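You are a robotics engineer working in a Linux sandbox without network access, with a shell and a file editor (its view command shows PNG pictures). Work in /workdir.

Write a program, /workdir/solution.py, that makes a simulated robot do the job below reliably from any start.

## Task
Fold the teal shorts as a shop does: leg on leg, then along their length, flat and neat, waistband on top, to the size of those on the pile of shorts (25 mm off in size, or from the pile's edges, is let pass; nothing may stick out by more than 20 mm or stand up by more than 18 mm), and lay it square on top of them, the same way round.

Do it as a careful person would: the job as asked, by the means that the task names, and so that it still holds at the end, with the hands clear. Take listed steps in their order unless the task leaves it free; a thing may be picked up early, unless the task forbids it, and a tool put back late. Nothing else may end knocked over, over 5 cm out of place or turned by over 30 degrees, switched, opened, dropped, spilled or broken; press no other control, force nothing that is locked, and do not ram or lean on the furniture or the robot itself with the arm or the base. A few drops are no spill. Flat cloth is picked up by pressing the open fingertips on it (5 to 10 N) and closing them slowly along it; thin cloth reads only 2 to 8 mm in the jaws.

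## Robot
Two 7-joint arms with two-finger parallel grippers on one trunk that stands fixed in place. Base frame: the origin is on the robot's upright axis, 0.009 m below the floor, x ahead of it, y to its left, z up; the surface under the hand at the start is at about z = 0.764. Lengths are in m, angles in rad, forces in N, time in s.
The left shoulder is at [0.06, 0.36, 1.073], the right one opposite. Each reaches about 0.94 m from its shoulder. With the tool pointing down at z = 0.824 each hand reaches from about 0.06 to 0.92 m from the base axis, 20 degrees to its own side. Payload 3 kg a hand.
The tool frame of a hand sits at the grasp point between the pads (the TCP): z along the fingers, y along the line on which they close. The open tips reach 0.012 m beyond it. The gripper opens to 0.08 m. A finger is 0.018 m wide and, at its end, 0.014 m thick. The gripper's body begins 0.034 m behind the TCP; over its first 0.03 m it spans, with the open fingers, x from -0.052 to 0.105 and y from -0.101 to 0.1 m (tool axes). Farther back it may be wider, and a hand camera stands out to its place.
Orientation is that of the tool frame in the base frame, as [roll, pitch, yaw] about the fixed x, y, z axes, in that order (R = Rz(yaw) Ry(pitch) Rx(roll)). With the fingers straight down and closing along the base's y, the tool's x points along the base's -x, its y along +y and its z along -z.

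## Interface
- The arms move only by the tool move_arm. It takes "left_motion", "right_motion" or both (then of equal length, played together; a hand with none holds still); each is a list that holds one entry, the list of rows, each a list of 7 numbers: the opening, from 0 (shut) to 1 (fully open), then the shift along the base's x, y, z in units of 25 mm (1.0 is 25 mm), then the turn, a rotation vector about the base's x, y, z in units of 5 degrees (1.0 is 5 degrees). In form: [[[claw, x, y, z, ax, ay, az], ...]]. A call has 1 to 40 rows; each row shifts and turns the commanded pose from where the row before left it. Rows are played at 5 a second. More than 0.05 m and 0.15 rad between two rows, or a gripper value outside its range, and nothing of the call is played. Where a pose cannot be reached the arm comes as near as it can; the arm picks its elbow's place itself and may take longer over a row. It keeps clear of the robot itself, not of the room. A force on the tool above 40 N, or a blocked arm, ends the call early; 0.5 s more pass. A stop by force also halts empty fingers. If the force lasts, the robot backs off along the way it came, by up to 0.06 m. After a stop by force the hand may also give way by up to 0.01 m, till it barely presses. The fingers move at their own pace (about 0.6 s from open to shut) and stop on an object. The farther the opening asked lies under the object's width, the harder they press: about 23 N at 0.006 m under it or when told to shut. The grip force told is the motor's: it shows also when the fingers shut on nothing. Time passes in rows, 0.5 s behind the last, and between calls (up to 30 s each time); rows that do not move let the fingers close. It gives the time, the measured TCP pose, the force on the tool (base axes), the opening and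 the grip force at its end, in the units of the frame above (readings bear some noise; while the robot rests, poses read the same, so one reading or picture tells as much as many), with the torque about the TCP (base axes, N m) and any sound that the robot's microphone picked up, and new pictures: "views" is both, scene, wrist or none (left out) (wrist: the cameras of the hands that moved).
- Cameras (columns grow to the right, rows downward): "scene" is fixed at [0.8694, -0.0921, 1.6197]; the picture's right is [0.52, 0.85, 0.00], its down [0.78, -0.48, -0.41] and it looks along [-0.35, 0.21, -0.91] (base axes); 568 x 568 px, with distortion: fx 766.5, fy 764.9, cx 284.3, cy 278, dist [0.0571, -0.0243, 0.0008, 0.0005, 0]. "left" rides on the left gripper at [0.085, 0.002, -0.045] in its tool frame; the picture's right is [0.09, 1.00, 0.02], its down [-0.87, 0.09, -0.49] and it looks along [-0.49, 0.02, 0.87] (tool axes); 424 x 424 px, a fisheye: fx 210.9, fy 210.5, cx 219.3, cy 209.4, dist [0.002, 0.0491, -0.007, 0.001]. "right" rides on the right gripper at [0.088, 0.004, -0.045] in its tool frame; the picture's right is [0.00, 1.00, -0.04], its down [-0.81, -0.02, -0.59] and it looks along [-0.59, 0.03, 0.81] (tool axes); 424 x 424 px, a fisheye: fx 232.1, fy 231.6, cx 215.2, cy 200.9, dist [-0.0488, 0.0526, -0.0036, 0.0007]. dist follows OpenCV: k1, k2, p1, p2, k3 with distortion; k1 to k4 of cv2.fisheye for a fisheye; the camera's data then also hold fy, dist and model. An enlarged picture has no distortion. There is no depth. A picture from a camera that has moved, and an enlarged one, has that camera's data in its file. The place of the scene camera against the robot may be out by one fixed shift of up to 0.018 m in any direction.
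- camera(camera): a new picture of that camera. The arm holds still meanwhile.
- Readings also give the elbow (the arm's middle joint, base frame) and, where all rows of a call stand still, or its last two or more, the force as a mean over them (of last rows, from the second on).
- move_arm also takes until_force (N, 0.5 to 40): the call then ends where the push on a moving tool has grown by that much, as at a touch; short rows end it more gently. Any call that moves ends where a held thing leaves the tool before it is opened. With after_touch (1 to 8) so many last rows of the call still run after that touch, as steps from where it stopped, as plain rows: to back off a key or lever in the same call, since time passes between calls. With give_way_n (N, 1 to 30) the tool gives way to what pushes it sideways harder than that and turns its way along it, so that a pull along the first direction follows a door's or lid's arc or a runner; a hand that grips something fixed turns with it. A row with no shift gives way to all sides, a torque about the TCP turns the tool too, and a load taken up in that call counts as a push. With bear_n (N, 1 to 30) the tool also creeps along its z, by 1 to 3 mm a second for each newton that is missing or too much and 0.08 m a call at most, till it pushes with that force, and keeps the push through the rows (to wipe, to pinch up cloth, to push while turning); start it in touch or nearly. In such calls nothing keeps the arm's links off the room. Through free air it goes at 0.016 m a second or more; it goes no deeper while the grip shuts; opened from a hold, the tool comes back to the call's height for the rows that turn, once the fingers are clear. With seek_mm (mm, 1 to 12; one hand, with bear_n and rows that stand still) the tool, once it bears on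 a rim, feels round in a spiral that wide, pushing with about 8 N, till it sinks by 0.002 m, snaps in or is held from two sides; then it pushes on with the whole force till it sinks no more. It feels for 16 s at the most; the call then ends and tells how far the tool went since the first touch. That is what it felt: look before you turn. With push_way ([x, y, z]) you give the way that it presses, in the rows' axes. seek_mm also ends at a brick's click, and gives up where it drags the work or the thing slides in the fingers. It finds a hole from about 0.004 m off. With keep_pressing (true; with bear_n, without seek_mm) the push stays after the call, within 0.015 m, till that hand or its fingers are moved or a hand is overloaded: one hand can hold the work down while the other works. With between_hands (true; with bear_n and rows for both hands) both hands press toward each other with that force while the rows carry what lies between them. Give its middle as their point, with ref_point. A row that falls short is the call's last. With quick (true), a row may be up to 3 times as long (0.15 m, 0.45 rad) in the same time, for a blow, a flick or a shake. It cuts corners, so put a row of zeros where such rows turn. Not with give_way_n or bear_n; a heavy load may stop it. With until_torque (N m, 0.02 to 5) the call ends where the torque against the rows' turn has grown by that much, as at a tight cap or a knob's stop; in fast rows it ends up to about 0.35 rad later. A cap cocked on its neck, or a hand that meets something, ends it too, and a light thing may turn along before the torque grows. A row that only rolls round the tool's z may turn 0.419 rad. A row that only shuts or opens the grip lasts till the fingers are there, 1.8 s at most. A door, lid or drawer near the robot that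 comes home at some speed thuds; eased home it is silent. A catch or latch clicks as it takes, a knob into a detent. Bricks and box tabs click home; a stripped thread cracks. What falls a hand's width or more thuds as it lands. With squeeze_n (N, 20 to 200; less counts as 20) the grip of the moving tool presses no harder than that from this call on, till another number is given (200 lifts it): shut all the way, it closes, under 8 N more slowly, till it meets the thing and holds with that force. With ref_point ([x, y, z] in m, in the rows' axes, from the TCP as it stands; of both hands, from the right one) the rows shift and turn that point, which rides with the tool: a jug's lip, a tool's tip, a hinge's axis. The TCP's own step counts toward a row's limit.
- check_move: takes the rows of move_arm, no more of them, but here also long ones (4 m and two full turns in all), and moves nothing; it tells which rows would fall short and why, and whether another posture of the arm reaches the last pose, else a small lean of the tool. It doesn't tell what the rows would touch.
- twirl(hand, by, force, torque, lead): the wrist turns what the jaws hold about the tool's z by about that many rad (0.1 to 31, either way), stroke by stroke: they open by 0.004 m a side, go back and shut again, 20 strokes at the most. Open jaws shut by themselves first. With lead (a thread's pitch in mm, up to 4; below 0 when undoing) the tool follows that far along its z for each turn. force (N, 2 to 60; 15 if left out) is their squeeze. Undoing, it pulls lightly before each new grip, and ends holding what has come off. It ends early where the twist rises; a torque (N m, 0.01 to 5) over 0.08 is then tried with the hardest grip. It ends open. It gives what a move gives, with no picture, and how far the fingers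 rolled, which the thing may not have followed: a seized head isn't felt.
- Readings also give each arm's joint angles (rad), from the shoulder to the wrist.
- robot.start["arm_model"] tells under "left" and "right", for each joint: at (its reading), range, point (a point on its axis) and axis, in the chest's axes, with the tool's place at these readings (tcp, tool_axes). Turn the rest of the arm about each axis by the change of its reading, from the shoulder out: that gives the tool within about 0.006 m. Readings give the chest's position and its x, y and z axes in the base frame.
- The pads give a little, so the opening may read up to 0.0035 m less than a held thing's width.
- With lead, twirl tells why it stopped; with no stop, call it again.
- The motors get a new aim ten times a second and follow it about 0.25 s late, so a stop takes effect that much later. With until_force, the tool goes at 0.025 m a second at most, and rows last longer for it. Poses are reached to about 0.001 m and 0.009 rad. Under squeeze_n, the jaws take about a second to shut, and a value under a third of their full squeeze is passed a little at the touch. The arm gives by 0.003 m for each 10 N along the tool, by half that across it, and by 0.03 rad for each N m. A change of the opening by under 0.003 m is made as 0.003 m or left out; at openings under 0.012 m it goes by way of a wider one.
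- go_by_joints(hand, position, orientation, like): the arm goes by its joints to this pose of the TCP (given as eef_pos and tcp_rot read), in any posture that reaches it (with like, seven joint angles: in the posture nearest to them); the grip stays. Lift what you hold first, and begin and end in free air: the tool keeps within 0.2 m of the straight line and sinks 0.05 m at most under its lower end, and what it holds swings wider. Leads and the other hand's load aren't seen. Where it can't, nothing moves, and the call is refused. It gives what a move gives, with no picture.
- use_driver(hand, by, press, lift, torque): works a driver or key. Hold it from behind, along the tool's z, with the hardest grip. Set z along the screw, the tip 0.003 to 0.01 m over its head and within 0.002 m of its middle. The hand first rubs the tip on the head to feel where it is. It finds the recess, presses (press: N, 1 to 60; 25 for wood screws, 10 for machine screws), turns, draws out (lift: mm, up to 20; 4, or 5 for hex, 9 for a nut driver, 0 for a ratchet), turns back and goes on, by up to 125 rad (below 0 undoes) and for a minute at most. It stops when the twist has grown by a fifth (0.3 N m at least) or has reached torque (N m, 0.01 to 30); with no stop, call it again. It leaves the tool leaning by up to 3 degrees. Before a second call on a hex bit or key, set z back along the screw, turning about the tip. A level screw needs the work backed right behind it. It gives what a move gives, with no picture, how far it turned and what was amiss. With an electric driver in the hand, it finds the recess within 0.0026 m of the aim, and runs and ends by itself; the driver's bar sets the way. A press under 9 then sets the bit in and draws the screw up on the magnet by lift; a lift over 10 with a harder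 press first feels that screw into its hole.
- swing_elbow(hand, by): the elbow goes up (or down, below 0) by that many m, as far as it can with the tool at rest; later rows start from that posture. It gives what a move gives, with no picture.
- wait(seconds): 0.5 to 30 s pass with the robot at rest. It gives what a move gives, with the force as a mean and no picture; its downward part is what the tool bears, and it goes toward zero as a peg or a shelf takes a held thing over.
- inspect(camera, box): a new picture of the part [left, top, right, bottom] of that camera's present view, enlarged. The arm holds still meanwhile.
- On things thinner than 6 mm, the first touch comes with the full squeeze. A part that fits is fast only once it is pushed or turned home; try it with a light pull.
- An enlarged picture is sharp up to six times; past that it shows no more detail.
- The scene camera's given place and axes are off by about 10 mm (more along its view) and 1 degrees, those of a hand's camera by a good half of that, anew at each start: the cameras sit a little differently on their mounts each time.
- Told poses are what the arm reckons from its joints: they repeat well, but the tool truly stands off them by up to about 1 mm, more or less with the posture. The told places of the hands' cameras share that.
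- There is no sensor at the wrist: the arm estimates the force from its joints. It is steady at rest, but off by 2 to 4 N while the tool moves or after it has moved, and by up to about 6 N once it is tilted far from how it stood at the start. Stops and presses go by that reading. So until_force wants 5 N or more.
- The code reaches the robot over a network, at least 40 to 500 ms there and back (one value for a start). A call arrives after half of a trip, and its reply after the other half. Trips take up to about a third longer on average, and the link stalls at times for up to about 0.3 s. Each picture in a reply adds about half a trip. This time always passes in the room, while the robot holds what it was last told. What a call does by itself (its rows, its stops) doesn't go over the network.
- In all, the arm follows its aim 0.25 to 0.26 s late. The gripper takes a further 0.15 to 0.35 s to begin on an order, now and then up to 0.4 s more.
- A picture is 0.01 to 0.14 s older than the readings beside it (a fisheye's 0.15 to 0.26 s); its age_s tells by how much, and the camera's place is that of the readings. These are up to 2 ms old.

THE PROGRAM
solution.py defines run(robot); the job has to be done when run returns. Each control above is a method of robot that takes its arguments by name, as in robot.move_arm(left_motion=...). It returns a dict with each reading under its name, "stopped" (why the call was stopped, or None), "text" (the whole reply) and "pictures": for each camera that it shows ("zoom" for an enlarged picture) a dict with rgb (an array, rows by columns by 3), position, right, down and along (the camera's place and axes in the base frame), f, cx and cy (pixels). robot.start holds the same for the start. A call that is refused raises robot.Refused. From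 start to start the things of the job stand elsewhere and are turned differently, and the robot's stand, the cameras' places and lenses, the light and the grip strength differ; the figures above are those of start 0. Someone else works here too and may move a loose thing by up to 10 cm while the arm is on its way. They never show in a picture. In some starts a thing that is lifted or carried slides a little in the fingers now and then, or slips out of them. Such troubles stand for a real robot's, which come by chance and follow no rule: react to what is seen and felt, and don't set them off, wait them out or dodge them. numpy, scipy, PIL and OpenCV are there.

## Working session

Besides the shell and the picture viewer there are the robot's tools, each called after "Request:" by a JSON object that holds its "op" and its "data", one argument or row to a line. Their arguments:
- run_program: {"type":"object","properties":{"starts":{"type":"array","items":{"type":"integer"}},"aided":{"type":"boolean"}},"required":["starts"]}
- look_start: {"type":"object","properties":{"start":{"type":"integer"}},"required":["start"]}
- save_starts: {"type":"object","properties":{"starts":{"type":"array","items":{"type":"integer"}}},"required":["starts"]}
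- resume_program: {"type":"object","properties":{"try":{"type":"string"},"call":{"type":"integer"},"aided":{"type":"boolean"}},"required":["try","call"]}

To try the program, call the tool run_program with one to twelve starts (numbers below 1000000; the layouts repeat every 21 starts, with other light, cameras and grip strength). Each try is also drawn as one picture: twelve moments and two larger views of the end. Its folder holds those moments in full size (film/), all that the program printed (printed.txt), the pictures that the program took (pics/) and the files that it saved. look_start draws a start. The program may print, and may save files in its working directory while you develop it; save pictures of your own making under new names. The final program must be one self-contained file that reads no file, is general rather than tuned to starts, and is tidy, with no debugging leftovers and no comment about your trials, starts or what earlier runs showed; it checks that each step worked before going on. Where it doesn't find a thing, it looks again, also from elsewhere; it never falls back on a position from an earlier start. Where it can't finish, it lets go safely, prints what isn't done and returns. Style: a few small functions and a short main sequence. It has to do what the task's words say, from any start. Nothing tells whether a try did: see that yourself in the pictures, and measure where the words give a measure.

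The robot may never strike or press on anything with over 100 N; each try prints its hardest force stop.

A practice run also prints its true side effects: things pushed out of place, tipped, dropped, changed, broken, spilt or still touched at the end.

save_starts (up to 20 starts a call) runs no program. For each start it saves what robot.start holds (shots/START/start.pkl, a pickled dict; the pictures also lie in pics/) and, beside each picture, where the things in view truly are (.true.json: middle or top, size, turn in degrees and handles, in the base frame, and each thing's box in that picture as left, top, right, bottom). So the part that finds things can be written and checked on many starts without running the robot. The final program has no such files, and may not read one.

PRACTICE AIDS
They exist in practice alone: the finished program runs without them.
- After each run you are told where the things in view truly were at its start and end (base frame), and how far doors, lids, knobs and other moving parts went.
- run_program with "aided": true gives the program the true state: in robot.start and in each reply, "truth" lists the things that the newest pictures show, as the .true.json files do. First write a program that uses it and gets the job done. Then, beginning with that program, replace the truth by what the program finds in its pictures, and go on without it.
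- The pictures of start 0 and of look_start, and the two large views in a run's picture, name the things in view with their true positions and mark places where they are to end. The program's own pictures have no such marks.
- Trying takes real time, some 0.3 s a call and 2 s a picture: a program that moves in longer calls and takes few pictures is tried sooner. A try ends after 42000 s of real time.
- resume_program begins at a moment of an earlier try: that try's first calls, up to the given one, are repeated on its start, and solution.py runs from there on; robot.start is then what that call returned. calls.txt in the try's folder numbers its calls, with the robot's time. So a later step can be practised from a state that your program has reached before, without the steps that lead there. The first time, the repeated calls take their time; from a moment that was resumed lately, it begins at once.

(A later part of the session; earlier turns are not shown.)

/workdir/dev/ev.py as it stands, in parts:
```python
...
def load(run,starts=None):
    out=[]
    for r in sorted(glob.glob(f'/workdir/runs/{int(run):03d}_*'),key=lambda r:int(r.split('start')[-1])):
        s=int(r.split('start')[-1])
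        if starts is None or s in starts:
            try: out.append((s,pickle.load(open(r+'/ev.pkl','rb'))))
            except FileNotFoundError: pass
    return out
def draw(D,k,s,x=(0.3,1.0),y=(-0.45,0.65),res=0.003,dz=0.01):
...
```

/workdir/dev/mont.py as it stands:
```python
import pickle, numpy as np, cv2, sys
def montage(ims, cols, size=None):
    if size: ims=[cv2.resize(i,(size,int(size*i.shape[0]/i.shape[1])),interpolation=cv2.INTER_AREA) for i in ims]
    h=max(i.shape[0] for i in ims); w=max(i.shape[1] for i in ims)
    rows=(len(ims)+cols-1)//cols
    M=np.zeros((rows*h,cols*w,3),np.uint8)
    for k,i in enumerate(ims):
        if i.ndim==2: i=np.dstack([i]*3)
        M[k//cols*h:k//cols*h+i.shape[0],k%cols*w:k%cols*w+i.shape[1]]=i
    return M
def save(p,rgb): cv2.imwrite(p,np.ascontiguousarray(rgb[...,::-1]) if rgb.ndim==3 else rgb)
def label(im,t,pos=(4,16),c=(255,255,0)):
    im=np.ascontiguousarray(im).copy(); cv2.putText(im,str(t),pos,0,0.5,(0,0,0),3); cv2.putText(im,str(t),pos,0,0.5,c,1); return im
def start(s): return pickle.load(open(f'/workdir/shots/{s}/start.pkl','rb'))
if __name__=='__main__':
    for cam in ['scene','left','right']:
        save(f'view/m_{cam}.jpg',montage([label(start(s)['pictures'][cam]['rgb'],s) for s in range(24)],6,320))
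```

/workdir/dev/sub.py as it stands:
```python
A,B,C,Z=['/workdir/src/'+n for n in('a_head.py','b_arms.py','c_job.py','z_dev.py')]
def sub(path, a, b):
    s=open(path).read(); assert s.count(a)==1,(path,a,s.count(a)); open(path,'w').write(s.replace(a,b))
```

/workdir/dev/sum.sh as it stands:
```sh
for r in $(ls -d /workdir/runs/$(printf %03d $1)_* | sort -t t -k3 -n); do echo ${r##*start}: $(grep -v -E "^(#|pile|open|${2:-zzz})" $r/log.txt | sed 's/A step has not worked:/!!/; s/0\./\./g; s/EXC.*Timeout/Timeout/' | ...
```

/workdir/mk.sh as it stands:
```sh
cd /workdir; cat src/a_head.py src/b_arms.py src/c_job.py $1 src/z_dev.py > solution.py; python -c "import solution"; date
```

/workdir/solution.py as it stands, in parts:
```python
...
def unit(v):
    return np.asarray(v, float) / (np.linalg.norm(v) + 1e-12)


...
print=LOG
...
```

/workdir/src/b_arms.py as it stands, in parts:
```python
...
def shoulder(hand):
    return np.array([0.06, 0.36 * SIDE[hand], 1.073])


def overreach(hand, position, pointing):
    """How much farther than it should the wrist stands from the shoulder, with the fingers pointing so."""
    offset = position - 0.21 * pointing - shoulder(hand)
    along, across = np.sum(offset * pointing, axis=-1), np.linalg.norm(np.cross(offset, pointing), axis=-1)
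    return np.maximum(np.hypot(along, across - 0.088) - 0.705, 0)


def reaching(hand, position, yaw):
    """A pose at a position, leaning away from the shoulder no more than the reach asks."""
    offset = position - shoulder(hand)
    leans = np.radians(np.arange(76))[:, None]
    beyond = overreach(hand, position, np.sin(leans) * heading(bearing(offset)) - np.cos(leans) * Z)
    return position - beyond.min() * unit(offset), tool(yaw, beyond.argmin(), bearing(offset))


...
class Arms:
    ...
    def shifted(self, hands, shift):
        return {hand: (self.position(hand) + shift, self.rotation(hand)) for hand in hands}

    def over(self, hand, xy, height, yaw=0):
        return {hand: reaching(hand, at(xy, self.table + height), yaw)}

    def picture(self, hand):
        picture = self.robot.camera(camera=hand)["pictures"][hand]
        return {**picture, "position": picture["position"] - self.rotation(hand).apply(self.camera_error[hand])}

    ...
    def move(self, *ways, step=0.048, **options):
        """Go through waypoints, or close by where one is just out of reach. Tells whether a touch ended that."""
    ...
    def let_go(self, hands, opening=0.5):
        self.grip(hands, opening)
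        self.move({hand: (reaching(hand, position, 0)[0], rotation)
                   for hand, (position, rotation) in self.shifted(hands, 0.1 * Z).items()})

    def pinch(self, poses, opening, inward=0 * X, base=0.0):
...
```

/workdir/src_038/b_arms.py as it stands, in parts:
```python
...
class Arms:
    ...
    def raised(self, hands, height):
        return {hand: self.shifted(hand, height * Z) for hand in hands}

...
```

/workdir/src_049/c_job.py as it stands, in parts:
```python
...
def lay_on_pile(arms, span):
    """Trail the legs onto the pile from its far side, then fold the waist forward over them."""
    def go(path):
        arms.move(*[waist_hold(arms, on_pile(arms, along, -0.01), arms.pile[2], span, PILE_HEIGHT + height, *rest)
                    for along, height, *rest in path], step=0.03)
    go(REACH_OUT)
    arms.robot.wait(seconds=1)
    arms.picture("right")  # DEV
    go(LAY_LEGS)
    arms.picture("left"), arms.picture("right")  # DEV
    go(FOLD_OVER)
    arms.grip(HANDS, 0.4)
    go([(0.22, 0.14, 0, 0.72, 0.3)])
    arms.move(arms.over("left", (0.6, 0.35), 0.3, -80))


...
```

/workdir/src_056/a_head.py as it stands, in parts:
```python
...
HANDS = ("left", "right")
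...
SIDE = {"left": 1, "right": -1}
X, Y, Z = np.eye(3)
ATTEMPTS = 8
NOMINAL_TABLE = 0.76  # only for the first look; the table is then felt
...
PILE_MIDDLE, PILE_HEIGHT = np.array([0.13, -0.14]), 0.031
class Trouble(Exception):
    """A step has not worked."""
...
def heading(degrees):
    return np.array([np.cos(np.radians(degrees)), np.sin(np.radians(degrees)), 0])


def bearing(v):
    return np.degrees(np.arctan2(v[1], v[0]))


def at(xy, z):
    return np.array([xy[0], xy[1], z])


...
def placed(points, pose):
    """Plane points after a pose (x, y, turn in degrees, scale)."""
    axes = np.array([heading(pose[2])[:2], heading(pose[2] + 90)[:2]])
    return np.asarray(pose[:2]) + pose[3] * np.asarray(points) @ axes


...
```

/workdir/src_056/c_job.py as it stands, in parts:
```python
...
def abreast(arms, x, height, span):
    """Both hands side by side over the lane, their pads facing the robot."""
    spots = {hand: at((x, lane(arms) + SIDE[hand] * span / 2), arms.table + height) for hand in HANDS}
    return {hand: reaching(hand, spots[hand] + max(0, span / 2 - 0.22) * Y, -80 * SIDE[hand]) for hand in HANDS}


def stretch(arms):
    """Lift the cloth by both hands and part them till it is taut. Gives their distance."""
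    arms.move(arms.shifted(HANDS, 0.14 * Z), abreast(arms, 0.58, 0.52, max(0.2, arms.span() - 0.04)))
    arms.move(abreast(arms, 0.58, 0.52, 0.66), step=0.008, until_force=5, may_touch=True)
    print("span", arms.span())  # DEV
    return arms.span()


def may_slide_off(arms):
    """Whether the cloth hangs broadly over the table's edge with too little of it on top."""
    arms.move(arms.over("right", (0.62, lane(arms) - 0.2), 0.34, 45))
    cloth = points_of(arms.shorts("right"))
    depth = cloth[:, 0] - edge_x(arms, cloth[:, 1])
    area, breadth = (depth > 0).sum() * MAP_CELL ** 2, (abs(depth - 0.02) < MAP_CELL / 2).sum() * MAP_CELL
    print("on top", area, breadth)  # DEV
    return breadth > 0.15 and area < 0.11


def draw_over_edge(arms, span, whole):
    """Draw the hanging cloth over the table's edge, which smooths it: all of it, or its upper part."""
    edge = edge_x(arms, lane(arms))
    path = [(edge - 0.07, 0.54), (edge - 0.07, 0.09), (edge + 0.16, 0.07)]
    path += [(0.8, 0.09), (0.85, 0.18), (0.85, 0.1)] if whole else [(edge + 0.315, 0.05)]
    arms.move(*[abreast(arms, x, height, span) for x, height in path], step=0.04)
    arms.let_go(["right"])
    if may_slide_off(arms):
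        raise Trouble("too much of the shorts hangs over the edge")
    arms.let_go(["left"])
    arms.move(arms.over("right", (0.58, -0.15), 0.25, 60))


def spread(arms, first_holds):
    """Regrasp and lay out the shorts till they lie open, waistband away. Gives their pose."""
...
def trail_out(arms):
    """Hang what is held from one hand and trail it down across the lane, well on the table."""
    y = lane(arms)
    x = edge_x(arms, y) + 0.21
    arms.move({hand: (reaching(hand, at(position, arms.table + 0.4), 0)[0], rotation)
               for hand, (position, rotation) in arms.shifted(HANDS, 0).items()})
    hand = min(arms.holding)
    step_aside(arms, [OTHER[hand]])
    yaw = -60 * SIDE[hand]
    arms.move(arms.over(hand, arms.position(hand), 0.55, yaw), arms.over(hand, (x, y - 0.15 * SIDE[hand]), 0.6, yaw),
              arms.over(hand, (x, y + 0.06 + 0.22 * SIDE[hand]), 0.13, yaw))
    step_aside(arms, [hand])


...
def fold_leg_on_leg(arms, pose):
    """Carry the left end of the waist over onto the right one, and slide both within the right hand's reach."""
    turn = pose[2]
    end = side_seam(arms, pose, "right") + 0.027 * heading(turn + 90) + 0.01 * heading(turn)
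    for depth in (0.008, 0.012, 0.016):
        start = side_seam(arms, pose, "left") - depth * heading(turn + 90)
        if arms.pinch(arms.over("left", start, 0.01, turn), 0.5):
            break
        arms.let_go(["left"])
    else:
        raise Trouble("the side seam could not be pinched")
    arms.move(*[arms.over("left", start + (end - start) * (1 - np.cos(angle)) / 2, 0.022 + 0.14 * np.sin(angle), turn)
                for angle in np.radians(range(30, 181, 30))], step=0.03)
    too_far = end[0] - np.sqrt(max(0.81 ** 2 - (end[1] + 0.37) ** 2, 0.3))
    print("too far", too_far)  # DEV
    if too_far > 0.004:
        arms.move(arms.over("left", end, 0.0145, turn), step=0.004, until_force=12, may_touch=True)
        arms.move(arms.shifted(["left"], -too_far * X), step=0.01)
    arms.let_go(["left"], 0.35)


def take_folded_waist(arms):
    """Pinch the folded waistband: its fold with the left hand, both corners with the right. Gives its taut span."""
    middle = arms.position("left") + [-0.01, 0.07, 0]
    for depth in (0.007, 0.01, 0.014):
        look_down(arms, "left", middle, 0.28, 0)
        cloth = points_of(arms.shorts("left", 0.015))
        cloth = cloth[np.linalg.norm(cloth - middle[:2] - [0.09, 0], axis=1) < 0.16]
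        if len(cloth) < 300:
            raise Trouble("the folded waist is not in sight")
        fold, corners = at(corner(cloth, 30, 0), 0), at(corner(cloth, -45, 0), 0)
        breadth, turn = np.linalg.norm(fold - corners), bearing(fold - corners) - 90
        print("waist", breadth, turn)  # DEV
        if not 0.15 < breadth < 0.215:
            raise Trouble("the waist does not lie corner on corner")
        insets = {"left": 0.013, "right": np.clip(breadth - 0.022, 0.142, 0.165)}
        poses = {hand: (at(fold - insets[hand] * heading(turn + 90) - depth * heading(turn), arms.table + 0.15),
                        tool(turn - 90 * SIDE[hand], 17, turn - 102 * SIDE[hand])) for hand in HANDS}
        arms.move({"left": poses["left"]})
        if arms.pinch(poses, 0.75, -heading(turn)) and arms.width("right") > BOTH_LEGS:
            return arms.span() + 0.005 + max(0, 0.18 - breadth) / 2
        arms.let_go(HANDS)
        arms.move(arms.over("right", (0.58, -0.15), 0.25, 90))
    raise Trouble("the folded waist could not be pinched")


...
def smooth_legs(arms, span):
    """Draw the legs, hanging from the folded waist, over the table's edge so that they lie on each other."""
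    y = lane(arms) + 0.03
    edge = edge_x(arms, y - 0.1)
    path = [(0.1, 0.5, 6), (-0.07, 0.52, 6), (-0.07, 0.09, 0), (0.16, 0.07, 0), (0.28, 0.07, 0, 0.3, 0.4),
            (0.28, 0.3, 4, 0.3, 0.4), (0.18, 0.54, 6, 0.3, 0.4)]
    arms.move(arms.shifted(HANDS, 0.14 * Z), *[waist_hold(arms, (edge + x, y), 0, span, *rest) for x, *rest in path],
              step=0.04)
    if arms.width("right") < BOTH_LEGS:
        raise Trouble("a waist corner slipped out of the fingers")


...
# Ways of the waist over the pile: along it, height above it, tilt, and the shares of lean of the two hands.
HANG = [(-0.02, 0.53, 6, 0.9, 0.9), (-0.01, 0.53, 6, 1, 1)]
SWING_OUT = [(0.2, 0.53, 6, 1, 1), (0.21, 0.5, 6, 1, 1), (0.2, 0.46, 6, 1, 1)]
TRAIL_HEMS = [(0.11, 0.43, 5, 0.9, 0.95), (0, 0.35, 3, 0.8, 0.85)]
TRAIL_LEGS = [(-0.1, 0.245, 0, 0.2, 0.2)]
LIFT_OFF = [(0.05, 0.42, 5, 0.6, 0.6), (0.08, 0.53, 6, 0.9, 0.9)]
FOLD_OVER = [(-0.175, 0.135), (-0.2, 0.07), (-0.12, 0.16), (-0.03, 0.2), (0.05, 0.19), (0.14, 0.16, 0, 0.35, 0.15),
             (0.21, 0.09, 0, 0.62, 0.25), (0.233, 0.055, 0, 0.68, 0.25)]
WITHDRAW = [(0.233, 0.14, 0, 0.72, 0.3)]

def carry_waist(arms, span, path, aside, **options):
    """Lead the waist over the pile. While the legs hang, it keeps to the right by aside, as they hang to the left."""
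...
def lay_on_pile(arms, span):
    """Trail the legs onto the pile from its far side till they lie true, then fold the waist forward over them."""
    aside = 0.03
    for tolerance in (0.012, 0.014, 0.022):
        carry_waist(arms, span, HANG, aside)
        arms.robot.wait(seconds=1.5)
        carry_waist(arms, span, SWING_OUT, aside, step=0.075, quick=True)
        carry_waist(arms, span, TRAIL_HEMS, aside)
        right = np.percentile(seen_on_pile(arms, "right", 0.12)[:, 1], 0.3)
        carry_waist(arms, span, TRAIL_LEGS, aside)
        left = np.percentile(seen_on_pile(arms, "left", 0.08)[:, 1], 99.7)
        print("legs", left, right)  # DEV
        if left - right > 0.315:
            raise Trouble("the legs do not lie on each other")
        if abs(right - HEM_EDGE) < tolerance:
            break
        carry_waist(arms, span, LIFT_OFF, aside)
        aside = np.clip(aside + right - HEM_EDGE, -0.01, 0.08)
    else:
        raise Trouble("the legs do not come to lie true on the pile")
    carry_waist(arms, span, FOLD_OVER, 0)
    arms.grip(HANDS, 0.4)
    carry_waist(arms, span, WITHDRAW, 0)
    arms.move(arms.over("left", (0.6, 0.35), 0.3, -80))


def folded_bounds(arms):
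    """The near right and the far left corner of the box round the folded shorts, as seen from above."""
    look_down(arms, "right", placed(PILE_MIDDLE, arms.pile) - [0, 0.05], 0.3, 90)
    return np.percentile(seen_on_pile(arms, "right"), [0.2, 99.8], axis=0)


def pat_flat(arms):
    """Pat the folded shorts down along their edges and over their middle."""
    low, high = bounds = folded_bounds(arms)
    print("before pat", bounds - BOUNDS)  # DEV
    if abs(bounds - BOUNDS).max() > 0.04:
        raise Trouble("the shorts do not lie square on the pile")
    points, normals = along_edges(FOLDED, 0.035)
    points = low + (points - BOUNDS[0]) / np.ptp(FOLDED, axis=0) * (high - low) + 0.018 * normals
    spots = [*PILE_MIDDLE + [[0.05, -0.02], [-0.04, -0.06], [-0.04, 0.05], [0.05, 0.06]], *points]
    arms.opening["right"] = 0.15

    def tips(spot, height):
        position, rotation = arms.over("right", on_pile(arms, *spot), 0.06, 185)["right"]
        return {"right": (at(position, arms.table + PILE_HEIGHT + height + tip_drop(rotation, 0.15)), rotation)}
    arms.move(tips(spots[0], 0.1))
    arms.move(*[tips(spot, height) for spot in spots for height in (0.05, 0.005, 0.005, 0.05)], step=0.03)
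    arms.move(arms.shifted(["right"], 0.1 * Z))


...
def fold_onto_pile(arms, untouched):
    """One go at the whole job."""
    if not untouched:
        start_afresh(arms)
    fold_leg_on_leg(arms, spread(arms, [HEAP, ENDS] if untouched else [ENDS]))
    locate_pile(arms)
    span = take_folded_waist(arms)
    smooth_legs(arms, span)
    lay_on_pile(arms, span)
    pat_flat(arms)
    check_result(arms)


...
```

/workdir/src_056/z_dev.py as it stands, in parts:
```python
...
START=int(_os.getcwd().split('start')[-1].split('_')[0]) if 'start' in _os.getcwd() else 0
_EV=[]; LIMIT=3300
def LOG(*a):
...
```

View /workdir/view/a.jpg

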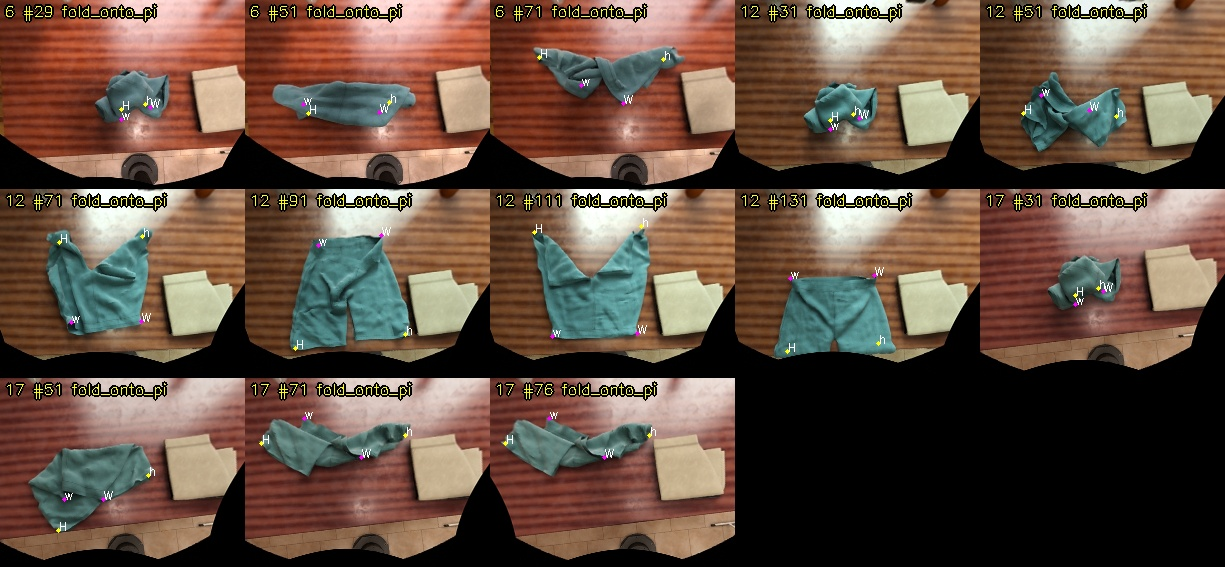

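```bash
cd /workdir && grep -v -E '^(pile|open)' runs/056_start20/log.txt | tail -32 | cut -c1-150 | grep -v -E 'grip|let_go' | head -24; PYTHONPATH=dev python - <<'E'
from sub import *
sub(B,"""        self.move({hand: (reaching(hand, position, 0)[0], rotation)
                   for hand, (position, rotation) in self.shifted(hands, 0.1 * Z).items()})
""","""        self.move(self.raised(hands, 0.1))
        for hand in hands:
            self.unwind(hand)

    def unwind(self, hand):
        \"\"\"Give an empty arm its first posture back if its shoulder has turned round.\"\"\"
        joints = hand + "_joint angles"
        if abs(self.reading[joints][0]) > 1.5:
            self.move(self.over(hand, (0.58, 0.36 * SIDE[hand]), 0.36))
            self.reading = self.robot.go_by_joints(hand=hand, position=self.reading[hand + "_eef_pos"],
                                                   orientation=self.reading[hand + "_tcp_rot"],
                                                   like=self.robot.start[joints])
""")
sub(B,"""    def over(self, hand""","""    def raised(self, hands, by):
        \"\"\"The hands that much higher, and drawn in as far as the reach asks.\"\"\"
        poses = self.shifted(hands, by * Z)
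        for hand, (position, rotation) in poses.items():
            for _ in range(3):
                position -= overreach(hand, position, rotation.apply(Z)) * heading(bearing(position - shoulder(hand)))
        return poses

    def over(self, hand""")
sub(C,"arms.move(arms.shifted(HANDS, 0.14 * Z), abreast(","arms.move(arms.raised(HANDS, 0.14), abreast(")
sub(C,"arms.move(arms.shifted(HANDS, 0.14 * Z), *[waist_hold","arms.move(arms.raised(HANDS, 0.14), *[waist_hold")
sub(C,"""    arms.move(arms.shifted(["right"], 0.1 * Z))""","""    arms.move(arms.raised(["right"], 0.1))""")
sub(C,"""    arms.move({hand: (reaching(hand, at(position, arms.table + 0.4), 0)[0], rotation)
               for hand, (position, rotation) in arms.shifted(HANDS, 0).items()})
    hand = min(arms.holding)
""","""    hand = min(arms.holding)
    arms.move(arms.raised(HANDS, max(0, arms.table + 0.4 - max(arms.position(each)[2] for each in HANDS))))
""")
sub(C,'''def may_slide_off(arms):
    """Whether the cloth hangs broadly over the table's edge with too little of it on top."""''','''def check_lie(arms):
    """Make sure that the cloth will not slide off the table and does not lie twisted or out of reach."""''')
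sub(C,"""    return breadth > 0.15 and area < 0.11
""","""    if breadth > 0.15 and area < 0.11:
        raise Trouble("too much of the shorts hangs over the edge")
    if cloth[:, 0].min() > 0.66:
        raise Trouble("the shorts have not unfurled")
""")
sub(C,"""    if may_slide_off(arms):
        raise Trouble("too much of the shorts hangs over the edge")
""","""    check_lie(arms)
""")
sub(C,"0.027 * heading(turn + 90) + 0.01 * heading(turn)","0.027 * heading(turn + 90) - 0.008 * heading(turn)")
sub(C,'''    """Carry the left end of the waist over onto the right one, and slide both within the right hand's reach."""''','''    """Carry the left end of the waist onto the right one, within the right hand's reach. Gives where both lie."""''')
sub(C,"""    arms.let_go(["left"], 0.35)
""","""    end = arms.position("left")
    arms.let_go(["left"], 0.35)
    return end
""")
sub(C,"def take_folded_waist(arms):","def take_folded_waist(arms, end):")
sub(C,"""middle = arms.position("left") + [-0.01, 0.07, 0]""","""middle = end + [-0.01, 0.07, 0]""")
sub(C,"""    fold_leg_on_leg(arms, spread(""","""    end = fold_leg_on_leg(arms, spread(""")
sub(C,"span = take_folded_waist(arms)","span = take_folded_waist(arms, end)")
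sub(C,"""placed(PILE_MIDDLE, arms.pile) - [0, 0.05], 0.3, 90)""","""placed(PILE_MIDDLE, arms.pile) - [0, 0.09], 0.31, 90)""")
sub(C,"""HANG = [(-0.02, 0.53, 6, 0.9, 0.9), (-0.01, 0.53, 6, 1, 1)]
SWING_OUT = [(0.2, 0.53, 6, 1, 1), (0.21, 0.5, 6, 1, 1), (0.2, 0.46, 6, 1, 1)]
TRAIL_HEMS = [(0.11, 0.43, 5, 0.9, 0.95), (0, 0.35, 3, 0.8, 0.85)]
""","""HANG = [(0.1, 0.54, 6, 1, 1)]
SWING_OUT = [(-0.14, 0.54, 6, 0.8, 0.8), (0.1, 0.54, 6, 1, 1), (0.11, 0.53, 6, 1, 1), (0.12, 0.44, 6, 1, 1),
             (0.11, 0.34, 4, 1, 1), (0.05, 0.32, 3, 0.9, 0.9)]
TRAIL_HEMS = [(-0.02, 0.34, 3, 0.8, 0.85)]
""")
sub(C,"step=0.075, quick=True","step=0.118, quick=True")
sub(C,"""        arms.robot.wait(seconds=1.5)
""","""        arms.robot.wait(seconds=1.5)
        arms.picture("right")  # DEV
""")
sub(C,"""        carry_waist(arms, span, TRAIL_HEMS, aside)
""","""        arms.picture("right")  # DEV
        carry_waist(arms, span, TRAIL_HEMS, aside)
""")
sub(C,"(0.21, 0.09, 0, 0.62, 0.25), (0.233, 0.055, 0, 0.68, 0.25)]","(0.205, 0.09, 0, 0.62, 0.25), (0.226, 0.055, 0, 0.68, 0.25)]")
sub(C,"WITHDRAW = [(0.233,","WITHDRAW = [(0.226,")
sub(C,"""    arms.move(arms.over("left", (0.6, 0.35), 0.3, -80))
""","""    arms.move(arms.over("left", (0.6, 0.35), 0.3, -80))
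    arms.unwind("right")
""")
sub(Z,"LIMIT=3300","LIMIT=2700")
E
sh mk.sh
```

```text
RESULT near/right, far/left [[-0.017, 0.008], [0.016, 0.003]]
A step has not worked: the shorts do not lie square on the pile
#143 2820|325 fold_onto_pile/start_afresh/step_aside l(0.499 0.550 1.106) F1 w56.3 r(0.501 -0.549 1.106) F1 w56.0  
#144 2822|328 fold_onto_pile/start_afresh/find_shorts l(0.650 0.090 1.116) F1 w56.3 r(0.501 -0.549 1.106) F2 w56.0  
#146 2824|330 fold_onto_pile/start_afresh l(0.720 -0.169 1.008) F1 w56.3 r(0.501 -0.549 1.107) F3 w56.0  
#148 2834|332 fold_onto_pile/start_afresh/pinch l(0.659 -0.105 0.826) F2 w56.3 r(0.502 -0.549 1.107) F2 w56.0  
#149 2862|333 fold_onto_pile/start_afresh/pinch l(0.658 -0.104 0.805) F2 w56.3 r(0.502 -0.549 1.107) F2 w56.0  
#150 3015|342 fold_onto_pile/start_afresh/pinch l(0.659 -0.104 0.804) F2 w4.3 r(0.502 -0.549 1.107) F2 w56.0  
#152 3050|344 fold_onto_pile/start_afresh/pinch l(0.658 -0.104 0.819) F2 w4.3 r(0.502 -0.549 1.107) F2 w56.0  
#153 3097|347 fold_onto_pile/start_afresh/trail_out l(0.657 -0.103 1.134) F4 w4.3 r(0.501 -0.550 1.156) F1 w56.0  ['left hand out of reach, approached
#156 3138|350 start_afresh/trail_out/step_aside l(0.657 -0.103 1.134) F3 w4.3 r(0.500 -0.550 1.106) F1 w56.0  
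#157 3188|356 fold_onto_pile/start_afresh/trail_out l(0.695 0.520 0.887) F1 w4.1 r(0.500 -0.551 1.106) F2 w56.0  
#160 3211|361 start_afresh/trail_out/step_aside l(0.501 0.550 1.107) F3 w55.7 r(0.500 -0.551 1.106) F2 w56.0  
#161 3213|364 fold_onto_pile/start_afresh/locate_pile l(0.501 0.550 1.107) F3 w55.7 r(0.750 -0.158 1.057) F2 w56.0  
#163 3217|367 fold_onto_pile/spread/find_shorts l(0.648 0.240 1.117) F2 w55.7 r(0.750 -0.158 1.057) F1 w56.0  
A step has not worked: the shorts lie out of reach
#167 3222|373 fold_onto_pile/start_afresh/step_aside l(0.500 0.550 1.107) F3 w55.7 r(0.500 -0.550 1.107) F2 w56.0  
#168 3224|376 fold_onto_pile/start_afresh/find_shorts l(0.651 0.088 1.117) F1 w55.7 r(0.500 -0.550 1.107) F2 w56.0  
#170 3227|378 fold_onto_pile/start_afresh l(0.703 0.523 1.007) F2 w55.7 r(0.500 -0.551 1.107) F1 w56.0  
#172 3234|381 fold_onto_pile/start_afresh/pinch l(0.609 0.522 0.794) F2 w55.7 r(0.500 -0.551 1.107) F1 w56.0  
#173 3259|382 fold_onto_pile/start_afresh/pinch l(0.610 0.523 0.776) F14 w55.7 r(0.500 -0.551 1.107) F2 w56.0  
#174 3313|386 fold_onto_pile/start_afresh/pinch l(0.612 0.522 0.776) F13 w8.1 r(0.500 -0.551 1.107) F2 w56.0  
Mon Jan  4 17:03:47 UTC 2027
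```

```bash
cd /workdir && sed -i 's/^ATTEMPTS = 8/ATTEMPTS = 12/' src/a_head.py && sh mk.sh
```

```text
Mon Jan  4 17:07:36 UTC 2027
```

Request:
{"op": "run_program", "data": {
  "starts": [1,2,3,4,8,9,10,11,13,14,16,19],
  "aided": true
}}

```text
start 1: the program ran to its end; ended at 342 s after 140 calls; force stops 0; side effects: none; picture: runs/058_start1/film.png
truly, at the start (base frame, m): teal shorts middle [0.695, 0.125, 0.778], its own corners (two of the hem, then the upper outer ends) [[0.644, 0.16, 0.747], [0.673, 0.052, 0.747], [0.651, 0.033, 0.772], [0.601, 0.159, 0.751]], the middle of its top edge [0.694, 0.039, 0.791], 19% lying open; folded beige shorts middle [0.712, -0.297, 0.769]; folded blue shorts middle [0.708, -0.304, 0.754]
truly, at the end (base frame, m): teal shorts middle [0.695, -0.303, 0.785], its own corners (two of the hem, then the upper outer ends) [[0.805, -0.431, 0.781], [0.829, -0.4, 0.786], [0.851, -0.307, 0.78], [0.852, -0.311, 0.796]], the middle of its top edge [0.804, -0.142, 0.791], 31% lying open; folded beige shorts middle [0.711, -0.297, 0.768]; folded blue shorts middle [0.708, -0.304, 0.753]

start 2: the program ran to its end; ended at 350 s after 152 calls; force stops 0; side effects: none; picture: runs/058_start2/film.png
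truly, at the start (base frame, m): teal shorts middle [0.72, 0.203, 0.794], its own corners (two of the hem, then the upper outer ends) [[0.67, 0.241, 0.763], [0.694, 0.132, 0.763], [0.671, 0.114, 0.788], [0.627, 0.242, 0.767]], the middle of its top edge [0.714, 0.117, 0.808], 19% lying open; folded beige shorts middle [0.72, -0.212, 0.785]; folded blue shorts middle [0.715, -0.218, 0.77]
truly, at the end (base frame, m): teal shorts middle [0.71, -0.196, 0.801], its own corners (two of the hem, then the upper outer ends) [[0.792, -0.327, 0.793], [0.807, -0.34, 0.8], [0.864, -0.231, 0.798], [0.858, -0.215, 0.814]], the middle of its top edge [0.846, -0.05, 0.79], 30% lying open; folded beige shorts middle [0.719, -0.212, 0.784]; folded blue shorts middle [0.715, -0.218, 0.769]

start 3: the program ran to its end; ended at 334 s after 150 calls; force stops 0; side effects: none; picture: runs/058_start3/film.png
truly, at the start (base frame, m): teal shorts middle [0.692, 0.186, 0.792], its own corners (two of the hem, then the upper outer ends) [[0.642, 0.224, 0.761], [0.665, 0.115, 0.761], [0.643, 0.097, 0.785], [0.599, 0.226, 0.764]], the middle of its top edge [0.686, 0.1, 0.805], 19% lying open; folded beige shorts middle [0.673, -0.227, 0.783]; folded blue shorts middle [0.669, -0.233, 0.768]
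truly, at the end (base frame, m): teal shorts middle [0.661, -0.225, 0.799], its own corners (two of the hem, then the upper outer ends) [[0.723, -0.31, 0.792], [0.749, -0.373, 0.797], [0.822, -0.242, 0.786], [0.821, -0.237, 0.807]], the middle of its top edge [0.789, -0.068, 0.79], 30% lying open; folded beige shorts middle [0.672, -0.227, 0.781]; folded blue shorts middle [0.669, -0.233, 0.767]

start 4: the program ran to its end; ended at 370 s after 164 calls; force stops 0; side effects: none; picture: runs/058_start4/film.png
truly, at the start (base frame, m): teal shorts middle [0.704, 0.277, 0.777], its own corners (two of the hem, then the upper outer ends) [[0.652, 0.312, 0.746], [0.682, 0.205, 0.747], [0.66, 0.186, 0.771], [0.609, 0.311, 0.75]], the middle of its top edge [0.703, 0.191, 0.791], 19% lying open; folded beige shorts middle [0.724, -0.132, 0.768]; folded blue shorts middle [0.72, -0.138, 0.753]
truly, at the end (base frame, m): teal shorts middle [0.699, -0.13, 0.786], its own corners (two of the hem, then the upper outer ends) [[0.755, -0.236, 0.78], [0.782, -0.275, 0.783], [0.866, -0.164, 0.782], [0.857, -0.15, 0.795]], the middle of its top edge [0.85, 0.018, 0.778], 32% lying open; folded beige shorts middle [0.724, -0.132, 0.767]; folded blue shorts middle [0.72, -0.138, 0.753]

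start 8: the program ran to its end; ended at 454 s after 203 calls; force stops 0; side effects: none; picture: runs/058_start8/film.png
truly, at the start (base frame, m): teal shorts middle [0.713, 0.218, 0.792], its own corners (two of the hem, then the upper outer ends) [[0.666, 0.26, 0.761], [0.682, 0.149, 0.761], [0.658, 0.133, 0.785], [0.624, 0.265, 0.764]], the middle of its top edge [0.701, 0.133, 0.805], 19% lying open; folded beige shorts middle [0.656, -0.197, 0.783]; folded blue shorts middle [0.651, -0.202, 0.767]
truly, at the end (base frame, m): teal shorts middle [0.646, -0.2, 0.799], its own corners (two of the hem, then the upper outer ends) [[0.696, -0.342, 0.793], [0.737, -0.349, 0.782], [0.784, -0.255, 0.791], [0.788, -0.251, 0.805]], the middle of its top edge [0.798, -0.083, 0.797], 29% lying open; folded beige shorts middle [0.656, -0.197, 0.781]; folded blue shorts middle [0.651, -0.202, 0.767]

start 9: the program ran to its end; ended at 323 s after 149 calls; force stops 0; side effects: none; picture: runs/058_start9/film.png
truly, at the start (base frame, m): teal shorts middle [0.71, 0.169, 0.793], its own corners (two of the hem, then the upper outer ends) [[0.658, 0.204, 0.762], [0.688, 0.096, 0.762], [0.666, 0.077, 0.786], [0.615, 0.203, 0.765]], the middle of its top edge [0.709, 0.083, 0.806], 19% lying open; folded beige shorts middle [0.725, -0.24, 0.784]; folded blue shorts middle [0.721, -0.246, 0.768]
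truly, at the end (base frame, m): teal shorts middle [0.706, -0.245, 0.8], its own corners (two of the hem, then the upper outer ends) [[0.764, -0.262, 0.795], [0.812, -0.383, 0.801], [0.861, -0.265, 0.797], [0.868, -0.276, 0.799]], the middle of its top edge [0.846, -0.103, 0.802], 30% lying open; folded beige shorts middle [0.724, -0.24, 0.782]; folded blue shorts middle [0.721, -0.246, 0.768]

start 10: the program ran to its end; ended at 390 s after 153 calls; force stops 0; side effects: none; picture: runs/058_start10/film.png
truly, at the start (base frame, m): teal shorts middle [0.73, 0.245, 0.782], its own corners (two of the hem, then the upper outer ends) [[0.678, 0.28, 0.751], [0.707, 0.172, 0.751], [0.686, 0.154, 0.776], [0.635, 0.279, 0.755]], the middle of its top edge [0.729, 0.159, 0.795], 19% lying open; folded beige shorts middle [0.738, -0.166, 0.773]; folded blue shorts middle [0.734, -0.173, 0.758]
truly, at the end (base frame, m): teal shorts middle [0.721, -0.165, 0.79], its own corners (two of the hem, then the upper outer ends) [[0.782, -0.241, 0.782], [0.836, -0.298, 0.792], [0.88, -0.172, 0.784], [0.878, -0.177, 0.79]], the middle of its top edge [0.849, 0.0, 0.784], 30% lying open; folded beige shorts middle [0.737, -0.166, 0.772]; folded blue shorts middle [0.734, -0.173, 0.757]

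start 11: the program ran to its end; ended at 310 s after 147 calls; force stops 0; side effects: teal shorts is still touched; picture: runs/058_start11/film.png
truly, at the start (base frame, m): teal shorts middle [0.717, 0.238, 0.796], its own corners (two of the hem, then the upper outer ends) [[0.668, 0.276, 0.765], [0.691, 0.167, 0.765], [0.669, 0.149, 0.79], [0.625, 0.278, 0.769]], the middle of its top edge [0.712, 0.152, 0.809], 19% lying open; folded beige shorts middle [0.716, -0.176, 0.787]; folded blue shorts middle [0.712, -0.182, 0.772]
truly, at the end (base frame, m): teal shorts middle [0.698, -0.258, 1.094], its own corners (two of the hem, then the upper outer ends) [[0.686, -0.351, 0.853], [0.735, -0.355, 0.855], [0.675, -0.298, 1.328], [0.674, -0.306, 1.315]], the middle of its top edge [0.68, -0.134, 1.317], 10% lying open

start 13: the program ran to its end; ended at 341 s after 150 calls; force stops 0; side effects: teal shorts is still touched; picture: runs/058_start13/film.png
truly, at the start (base frame, m): teal shorts middle [0.708, 0.164, 0.794], its own corners (two of the hem, then the upper outer ends) [[0.66, 0.205, 0.763], [0.677, 0.095, 0.763], [0.654, 0.078, 0.787], [0.618, 0.209, 0.766]], the middle of its top edge [0.697, 0.079, 0.807], 19% lying open; folded beige shorts middle [0.678, -0.238, 0.785]; folded blue shorts middle [0.673, -0.244, 0.77]
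truly, at the end (base frame, m): teal shorts middle [0.647, -0.247, 0.801], its own corners (two of the hem, then the upper outer ends) [[0.717, -0.286, 0.793], [0.711, -0.432, 0.774], [0.814, -0.274, 0.801], [0.802, -0.267, 0.812]], the middle of its top edge [0.794, -0.087, 0.798], 31% lying open; folded beige shorts middle [0.677, -0.238, 0.784]; folded blue shorts middle [0.673, -0.244, 0.769]

start 14: the program ran to its end; ended at 371 s after 143 calls; force stops 0; side effects: none; picture: runs/058_start14/film.png
truly, at the start (base frame, m): teal shorts middle [0.682, 0.3, 0.784], its own corners (two of the hem, then the upper outer ends) [[0.631, 0.335, 0.753], [0.659, 0.227, 0.753], [0.638, 0.209, 0.778], [0.588, 0.335, 0.757]], the middle of its top edge [0.68, 0.214, 0.798], 19% lying open; folded beige shorts middle [0.706, -0.125, 0.775]; folded blue shorts middle [0.701, -0.131, 0.76]
truly, at the end (base frame, m): teal shorts middle [0.686, -0.126, 0.791], its own corners (two of the hem, then the upper outer ends) [[0.706, -0.177, 0.781], [0.798, -0.255, 0.796], [0.84, -0.162, 0.788], [0.85, -0.152, 0.797]], the middle of its top edge [0.833, 0.024, 0.793], 31% lying open; folded beige shorts middle [0.706, -0.125, 0.774]; folded blue shorts middle [0.701, -0.131, 0.759]

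start 16: the program ran to its end; ended at 385 s after 152 calls; force stops 0; side effects: none; picture: runs/058_start16/film.png
truly, at the start (base frame, m): teal shorts middle [0.738, 0.159, 0.779], its own corners (two of the hem, then the upper outer ends) [[0.689, 0.199, 0.748], [0.71, 0.089, 0.748], [0.687, 0.072, 0.773], [0.646, 0.201, 0.752]], the middle of its top edge [0.73, 0.074, 0.792], 19% lying open; folded beige shorts middle [0.726, -0.261, 0.77]; folded blue shorts middle [0.722, -0.268, 0.755]
truly, at the end (base frame, m): teal shorts middle [0.7, -0.271, 0.786], its own corners (two of the hem, then the upper outer ends) [[0.79, -0.334, 0.779], [0.789, -0.404, 0.779], [0.873, -0.271, 0.779], [0.855, -0.28, 0.792]], the middle of its top edge [0.828, -0.105, 0.792], 30% lying open; folded beige shorts middle [0.725, -0.262, 0.769]; folded blue shorts middle [0.722, -0.268, 0.754]

start 19: the program ran to its end; ended at 362 s after 143 calls; force stops 0; side effects: none; picture: runs/058_start19/film.png
truly, at the start (base frame, m): teal shorts middle [0.719, 0.178, 0.777], its own corners (two of the hem, then the upper outer ends) [[0.667, 0.214, 0.746], [0.695, 0.106, 0.746], [0.674, 0.087, 0.771], [0.624, 0.214, 0.75]], the middle of its top edge [0.716, 0.092, 0.79], 19% lying open; folded beige shorts middle [0.739, -0.234, 0.768]; folded blue shorts middle [0.735, -0.241, 0.753]
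truly, at the end (base frame, m): teal shorts middle [0.714, -0.244, 0.784], its own corners (two of the hem, then the upper outer ends) [[0.807, -0.371, 0.776], [0.823, -0.376, 0.786], [0.875, -0.247, 0.78], [0.874, -0.249, 0.785]], the middle of its top edge [0.841, -0.078, 0.782], 30% lying open; folded beige shorts middle [0.738, -0.234, 0.767]; folded blue shorts middle [0.735, -0.241, 0.752]
```

```bash
cd /workdir && cat > dev/hang.py <<'E'
"per start: waist corners before the pinch, hanging lengths, landing, end"
import sys; sys.path[:0]=['/workdir/dev','/workdir']
from ev import *
import solution as S
for s,D in load(sys.argv[1]):
    P=D['pile']; A=np.array([S.heading(P[2]),S.heading(P[2]+90),[0,0,1]]); O=np.array([P[0],P[1],D['table']+0.031]); out=[]; fin=''
    for k,e in enumerate(D['ev']):
        if e[0]=='read': rd=e[3]
        if e[0]!='pic' or 'teal' not in e[5]: continue
        cs=np.array(e[5]['teal']['own_corners']); c=1e3*(cs-O)@A.T; R=1e3*A@(np.array(rd['right_eef_pos'])-O)
        if 'take_folded' in e[2]:
            q=next((q for q in D['ev'][k+1:] if q[0] in('pinch','pic')),None)
            if q and q[0]=='pinch':
                p,M=q[1]['right']; a=unit(M[:,1]*[1,1,0]); a=a*np.sign(a[0]); b=np.cross([0,0,1],a)
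                out.append(' '.join(t+'(%.0f %.0f %.0f)'%(1e3*(x-p)@a,1e3*(x-p)@b,1e3*(x[2]-D['table'])) for t,x in zip('Ww',cs[2:])))
        elif 'lay_on' in e[2] and 'seen_on' not in e[2]:
            if R[2]>480: out.append('\n    hang H%.0f,%.0f h%.0f,%.0f j%.1f'%(R[2]-c[0,2],c[0,1]-R[1],R[2]-c[1,2],c[1,1]-R[1],1e3*rd['right_width']))
            else: out.append('land H%.0f,%.0f h%.0f,%.0f'%tuple(c[:2,:2].ravel()))
        elif 'check_result' in e[2]: out.append('END H%.0f,%.0f h%.0f,%.0f W%.0f,%.0f w%.0f,%.0f'%tuple(c[:,:2].ravel())+' size '+str(e[5]['teal'].get('size')))
    print(s,*out)
E
sh dev/sum.sh 58 'camera|on top|too far|before|The teal'; python dev/hang.py 58; python dev/ev.py 58 f=folded_bounds 'sl=[-1]' res=0.0015 cols=4 'x=(0.47,0.92)' 'y=(-0.48,0.06)' dz=0.039
```

```text
1: span .51 span .611 span .342 waist .182 -9.462 legs -.038 -.292 RESULT near/right, far/left [[-.016, -.002], [-.001, -.009]]
2: span .528 span .66 span .344 waist .163 -12.758 legs -.032 -.279 legs -.036 -.284 RESULT near/right, far/left [[-.0, .011], [.009, .012]]
3: span .28 span .392 span .332 waist .162 -4.236 legs -.019 -.274 legs -.033 -.29 RESULT near/right, far/left [[-.009, .003], [.015, .0]]
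4: span .509 !! the cloth slipped out of the fingers span .478 span .342 waist .171 -1.125 legs -.043 -.3 RESULT near/right, far/left [[-.028, -.004], [-.003, -.002]] !! the shorts do not lie square on the pile TimeoutError()
8: span .309 span .502 span .385 span .444 span .621 span .349 waist .17 -13.299 legs -.041 -.289 RESULT near/right, far/left [[-.003, .002], [-.002, -.006]] fold_onto_pile/lay_on_pile/carry_waistright (row 22: the arm would meet the other arm; short by 0.028 m and 0.017 rad)']
9: span .479 span .597 span .348 waist .185 -8.393 legs -.037 -.287 RESULT near/right, far/left [[-.017, .001], [.004, -.004]]
10: span .508 span .6 span .343 waist .168 -15.524 legs -.033 -.278 legs -.041 -.29 RESULT near/right, far/left [[-.017, .006], [.009, .001]] !! the shorts do not lie square on the pile TimeoutError()
11: span .52 span .604 span .346 waist .181 -19.335 legs -.048 -.307 legs -.021 -.193 legs -.091 -.348 !! the legs do not come to lie true on the pile TimeoutError()
13: span .37 span .654 span .345 waist .172 -6.009 legs -.054 -.301 RESULT near/right, far/left [[-.021, -.019], [-.004, -.001]] !! the shorts do not lie square on the pile TimeoutError()
14: span .517 span .641 span .346 waist .17 -14.281 legs -.033 -.285 RESULT near/right, far/left [[-.023, .009], [.007, .001]] !! the shorts do not lie square on the pile TimeoutError()
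16: span .51 span .597 span .334 waist .173 -14.036 legs -.062 -.32 legs -.04 -.293 RESULT near/right, far/left [[-.019, -.005], [-.002, -.003]]
19: span .495 span .636 span .341 waist .178 -12.633 legs -.039 -.298 RESULT near/right, far/left [[-.021, -.009], [.002, -.007]] !! the shorts do not lie square on the pile TimeoutError()
1 W(20 -17 19) w(4 -19 28) 
    hang H462,-62 h466,-79 j5.5 land H240,-288 h288,-267 END H184,-293 h216,-270 W261,-186 w261,-190 size None
2 W(18 -31 11) w(-3 -19 25) 
    hang H467,-35 h466,-99 j7.0 land H177,-243 h229,-289 
    hang H456,-47 h471,-88 j6.7 land H242,-271 h288,-297 END H187,-266 h200,-281 W270,-180 w266,-163 size None
3 W(15 -26 16) w(-3 -23 20) 
    hang H461,-21 h464,-63 j6.6 land H278,-214 h296,-278 
    hang H460,-19 h463,-70 j6.5 land H242,-224 h276,-283 END H166,-225 h186,-290 W272,-168 w272,-163 size None
4 W(16 -29 18) w(1 -20 29) 
    hang H451,-48 h451,-95 j7.0 land H144,-246 h199,-291 END H144,-248 h166,-290 W262,-189 w255,-174 size None
8 W(9 -25 16) w(1 -21 34) 
    hang H460,-47 h475,-86 j4.8 land H236,-273 h300,-291 END H181,-273 h223,-275 W257,-176 w261,-171 size None
9 W(15 -6 18) w(8 -16 29) 
    hang H460,3 h465,-80 j5.6 land H275,-171 h304,-290 END H160,-160 h199,-284 W257,-170 w263,-182 size None
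10 W(23 -10 21) w(10 -24 21) 
    hang H460,-15 h463,-80 j7.2 land H252,-220 h266,-275 
    hang H464,-16 h465,-75 j7.2 land H163,-223 h218,-289 END H160,-224 h205,-289 W268,-171 w266,-176 size None
11 W(14 -22 18) w(-7 -16 14) 
    hang H461,-44 h472,-59 j7.3 land H202,-266 h234,-295 
    hang H470,-64 h472,-62 j7.2 land H-4,-229 h43,-225 
    hang H459,-65 h458,-64 j7.0 land H179,-323 h198,-354
13 W(8 -25 21) w(-2 -26 19) 
    hang H471,8 h471,-90 j6.9 land H282,-195 h273,-344 END H168,-191 h161,-338 W265,-180 w253,-176 size None
14 W(12 -27 19) w(4 -27 20) 
    hang H450,-41 h479,-91 j6.3 land H136,-189 h234,-275 END H128,-196 h217,-278 W263,-186 w273,-177 size None
16 W(14 -21 20) w(-4 -26 16) 
    hang H469,-31 h459,-90 j7.3 land H248,-248 h241,-313 
    hang H471,-35 h457,-79 j7.0 land H264,-226 h251,-287 END H178,-220 h166,-289 W270,-171 w251,-177 size None
19 W(16 -16 15) w(4 -21 24) 
    hang H470,-40 h466,-89 j6.5 land H255,-282 h278,-295 END H170,-285 h185,-293 W258,-174 w256,-176 size None
```

View /workdir/view/a.jpg

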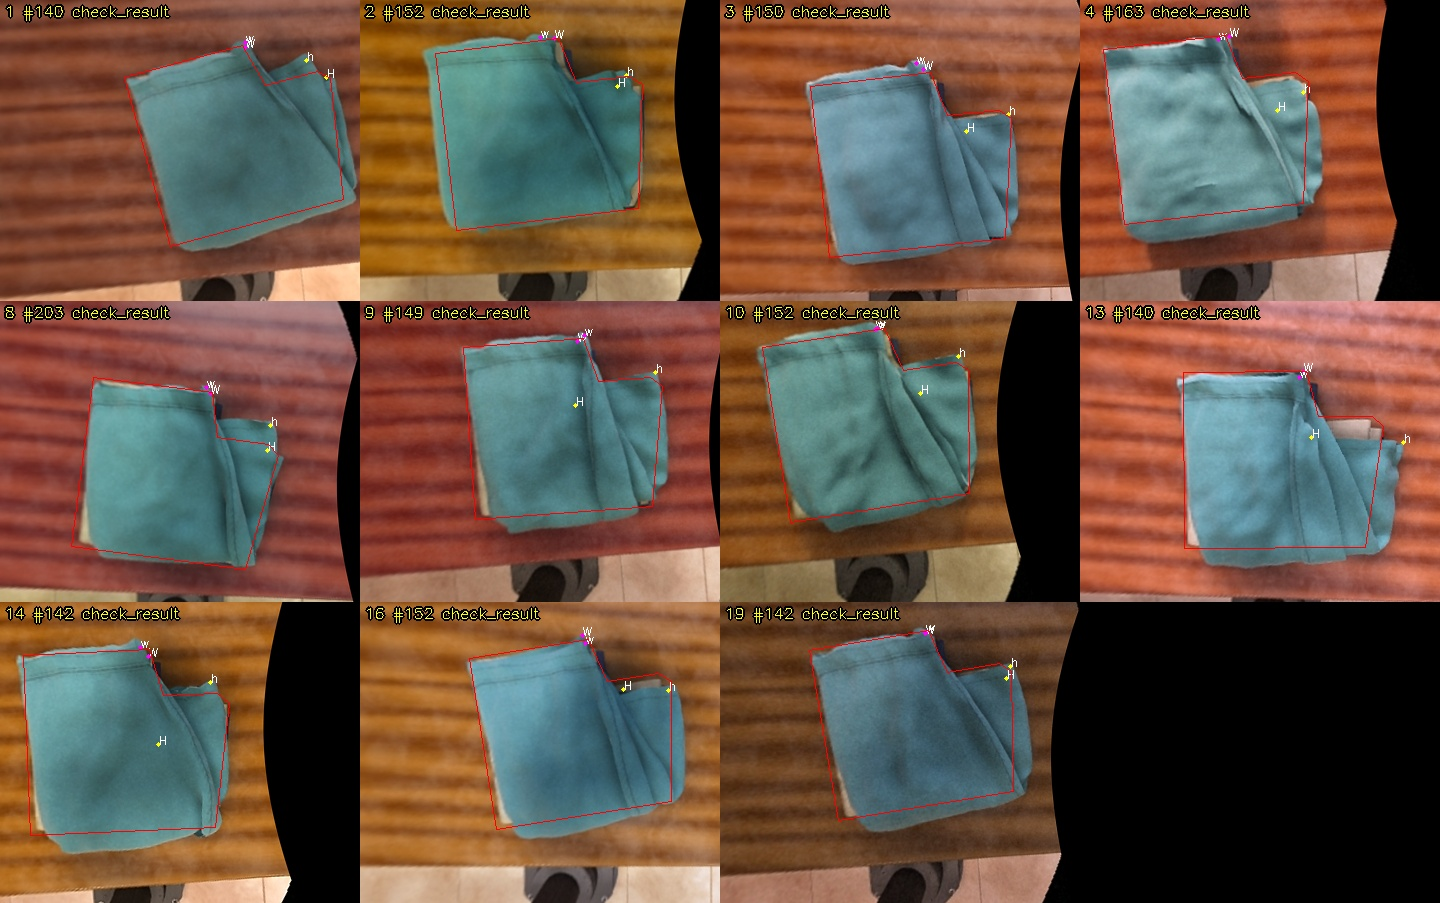

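```bash
cd /workdir && python - <<'E'
import sys; sys.path[:0]=['/workdir/dev','/workdir']
from ev import *
rows=[[],[],[]]
L=dict(load(58))
for s in (1,19,9,13,3):
    D=L[s]; ks=[k for k,e in enumerate(D['ev']) if e[0]=='pic']
    k=[k for k in ks if 'take_folded' in D['ev'][k][2]][0]
    rows[0].append(cv2.resize(draw(D,k,s,(0.35,0.9),(-0.1,0.45),0.0015,0.012),(300,300)))
    k=[k for k in ks if 'lay_on' in D['ev'][k][2]][0]; rows[1].append(cv2.resize(D['ev'][k][4]['rgb'][60:400,60:400],(300,300)))
    k=[k for k in ks if 'lay_on' in D['ev'][k][2] and D['ev'][k][3]=='left'][0]; rows[2].append(cv2.resize(D['ev'][k][4]['rgb'],(300,300)))
save('/workdir/view/a.jpg',montage(sum(rows,[]),5))
E
```

```text
(no output)
```

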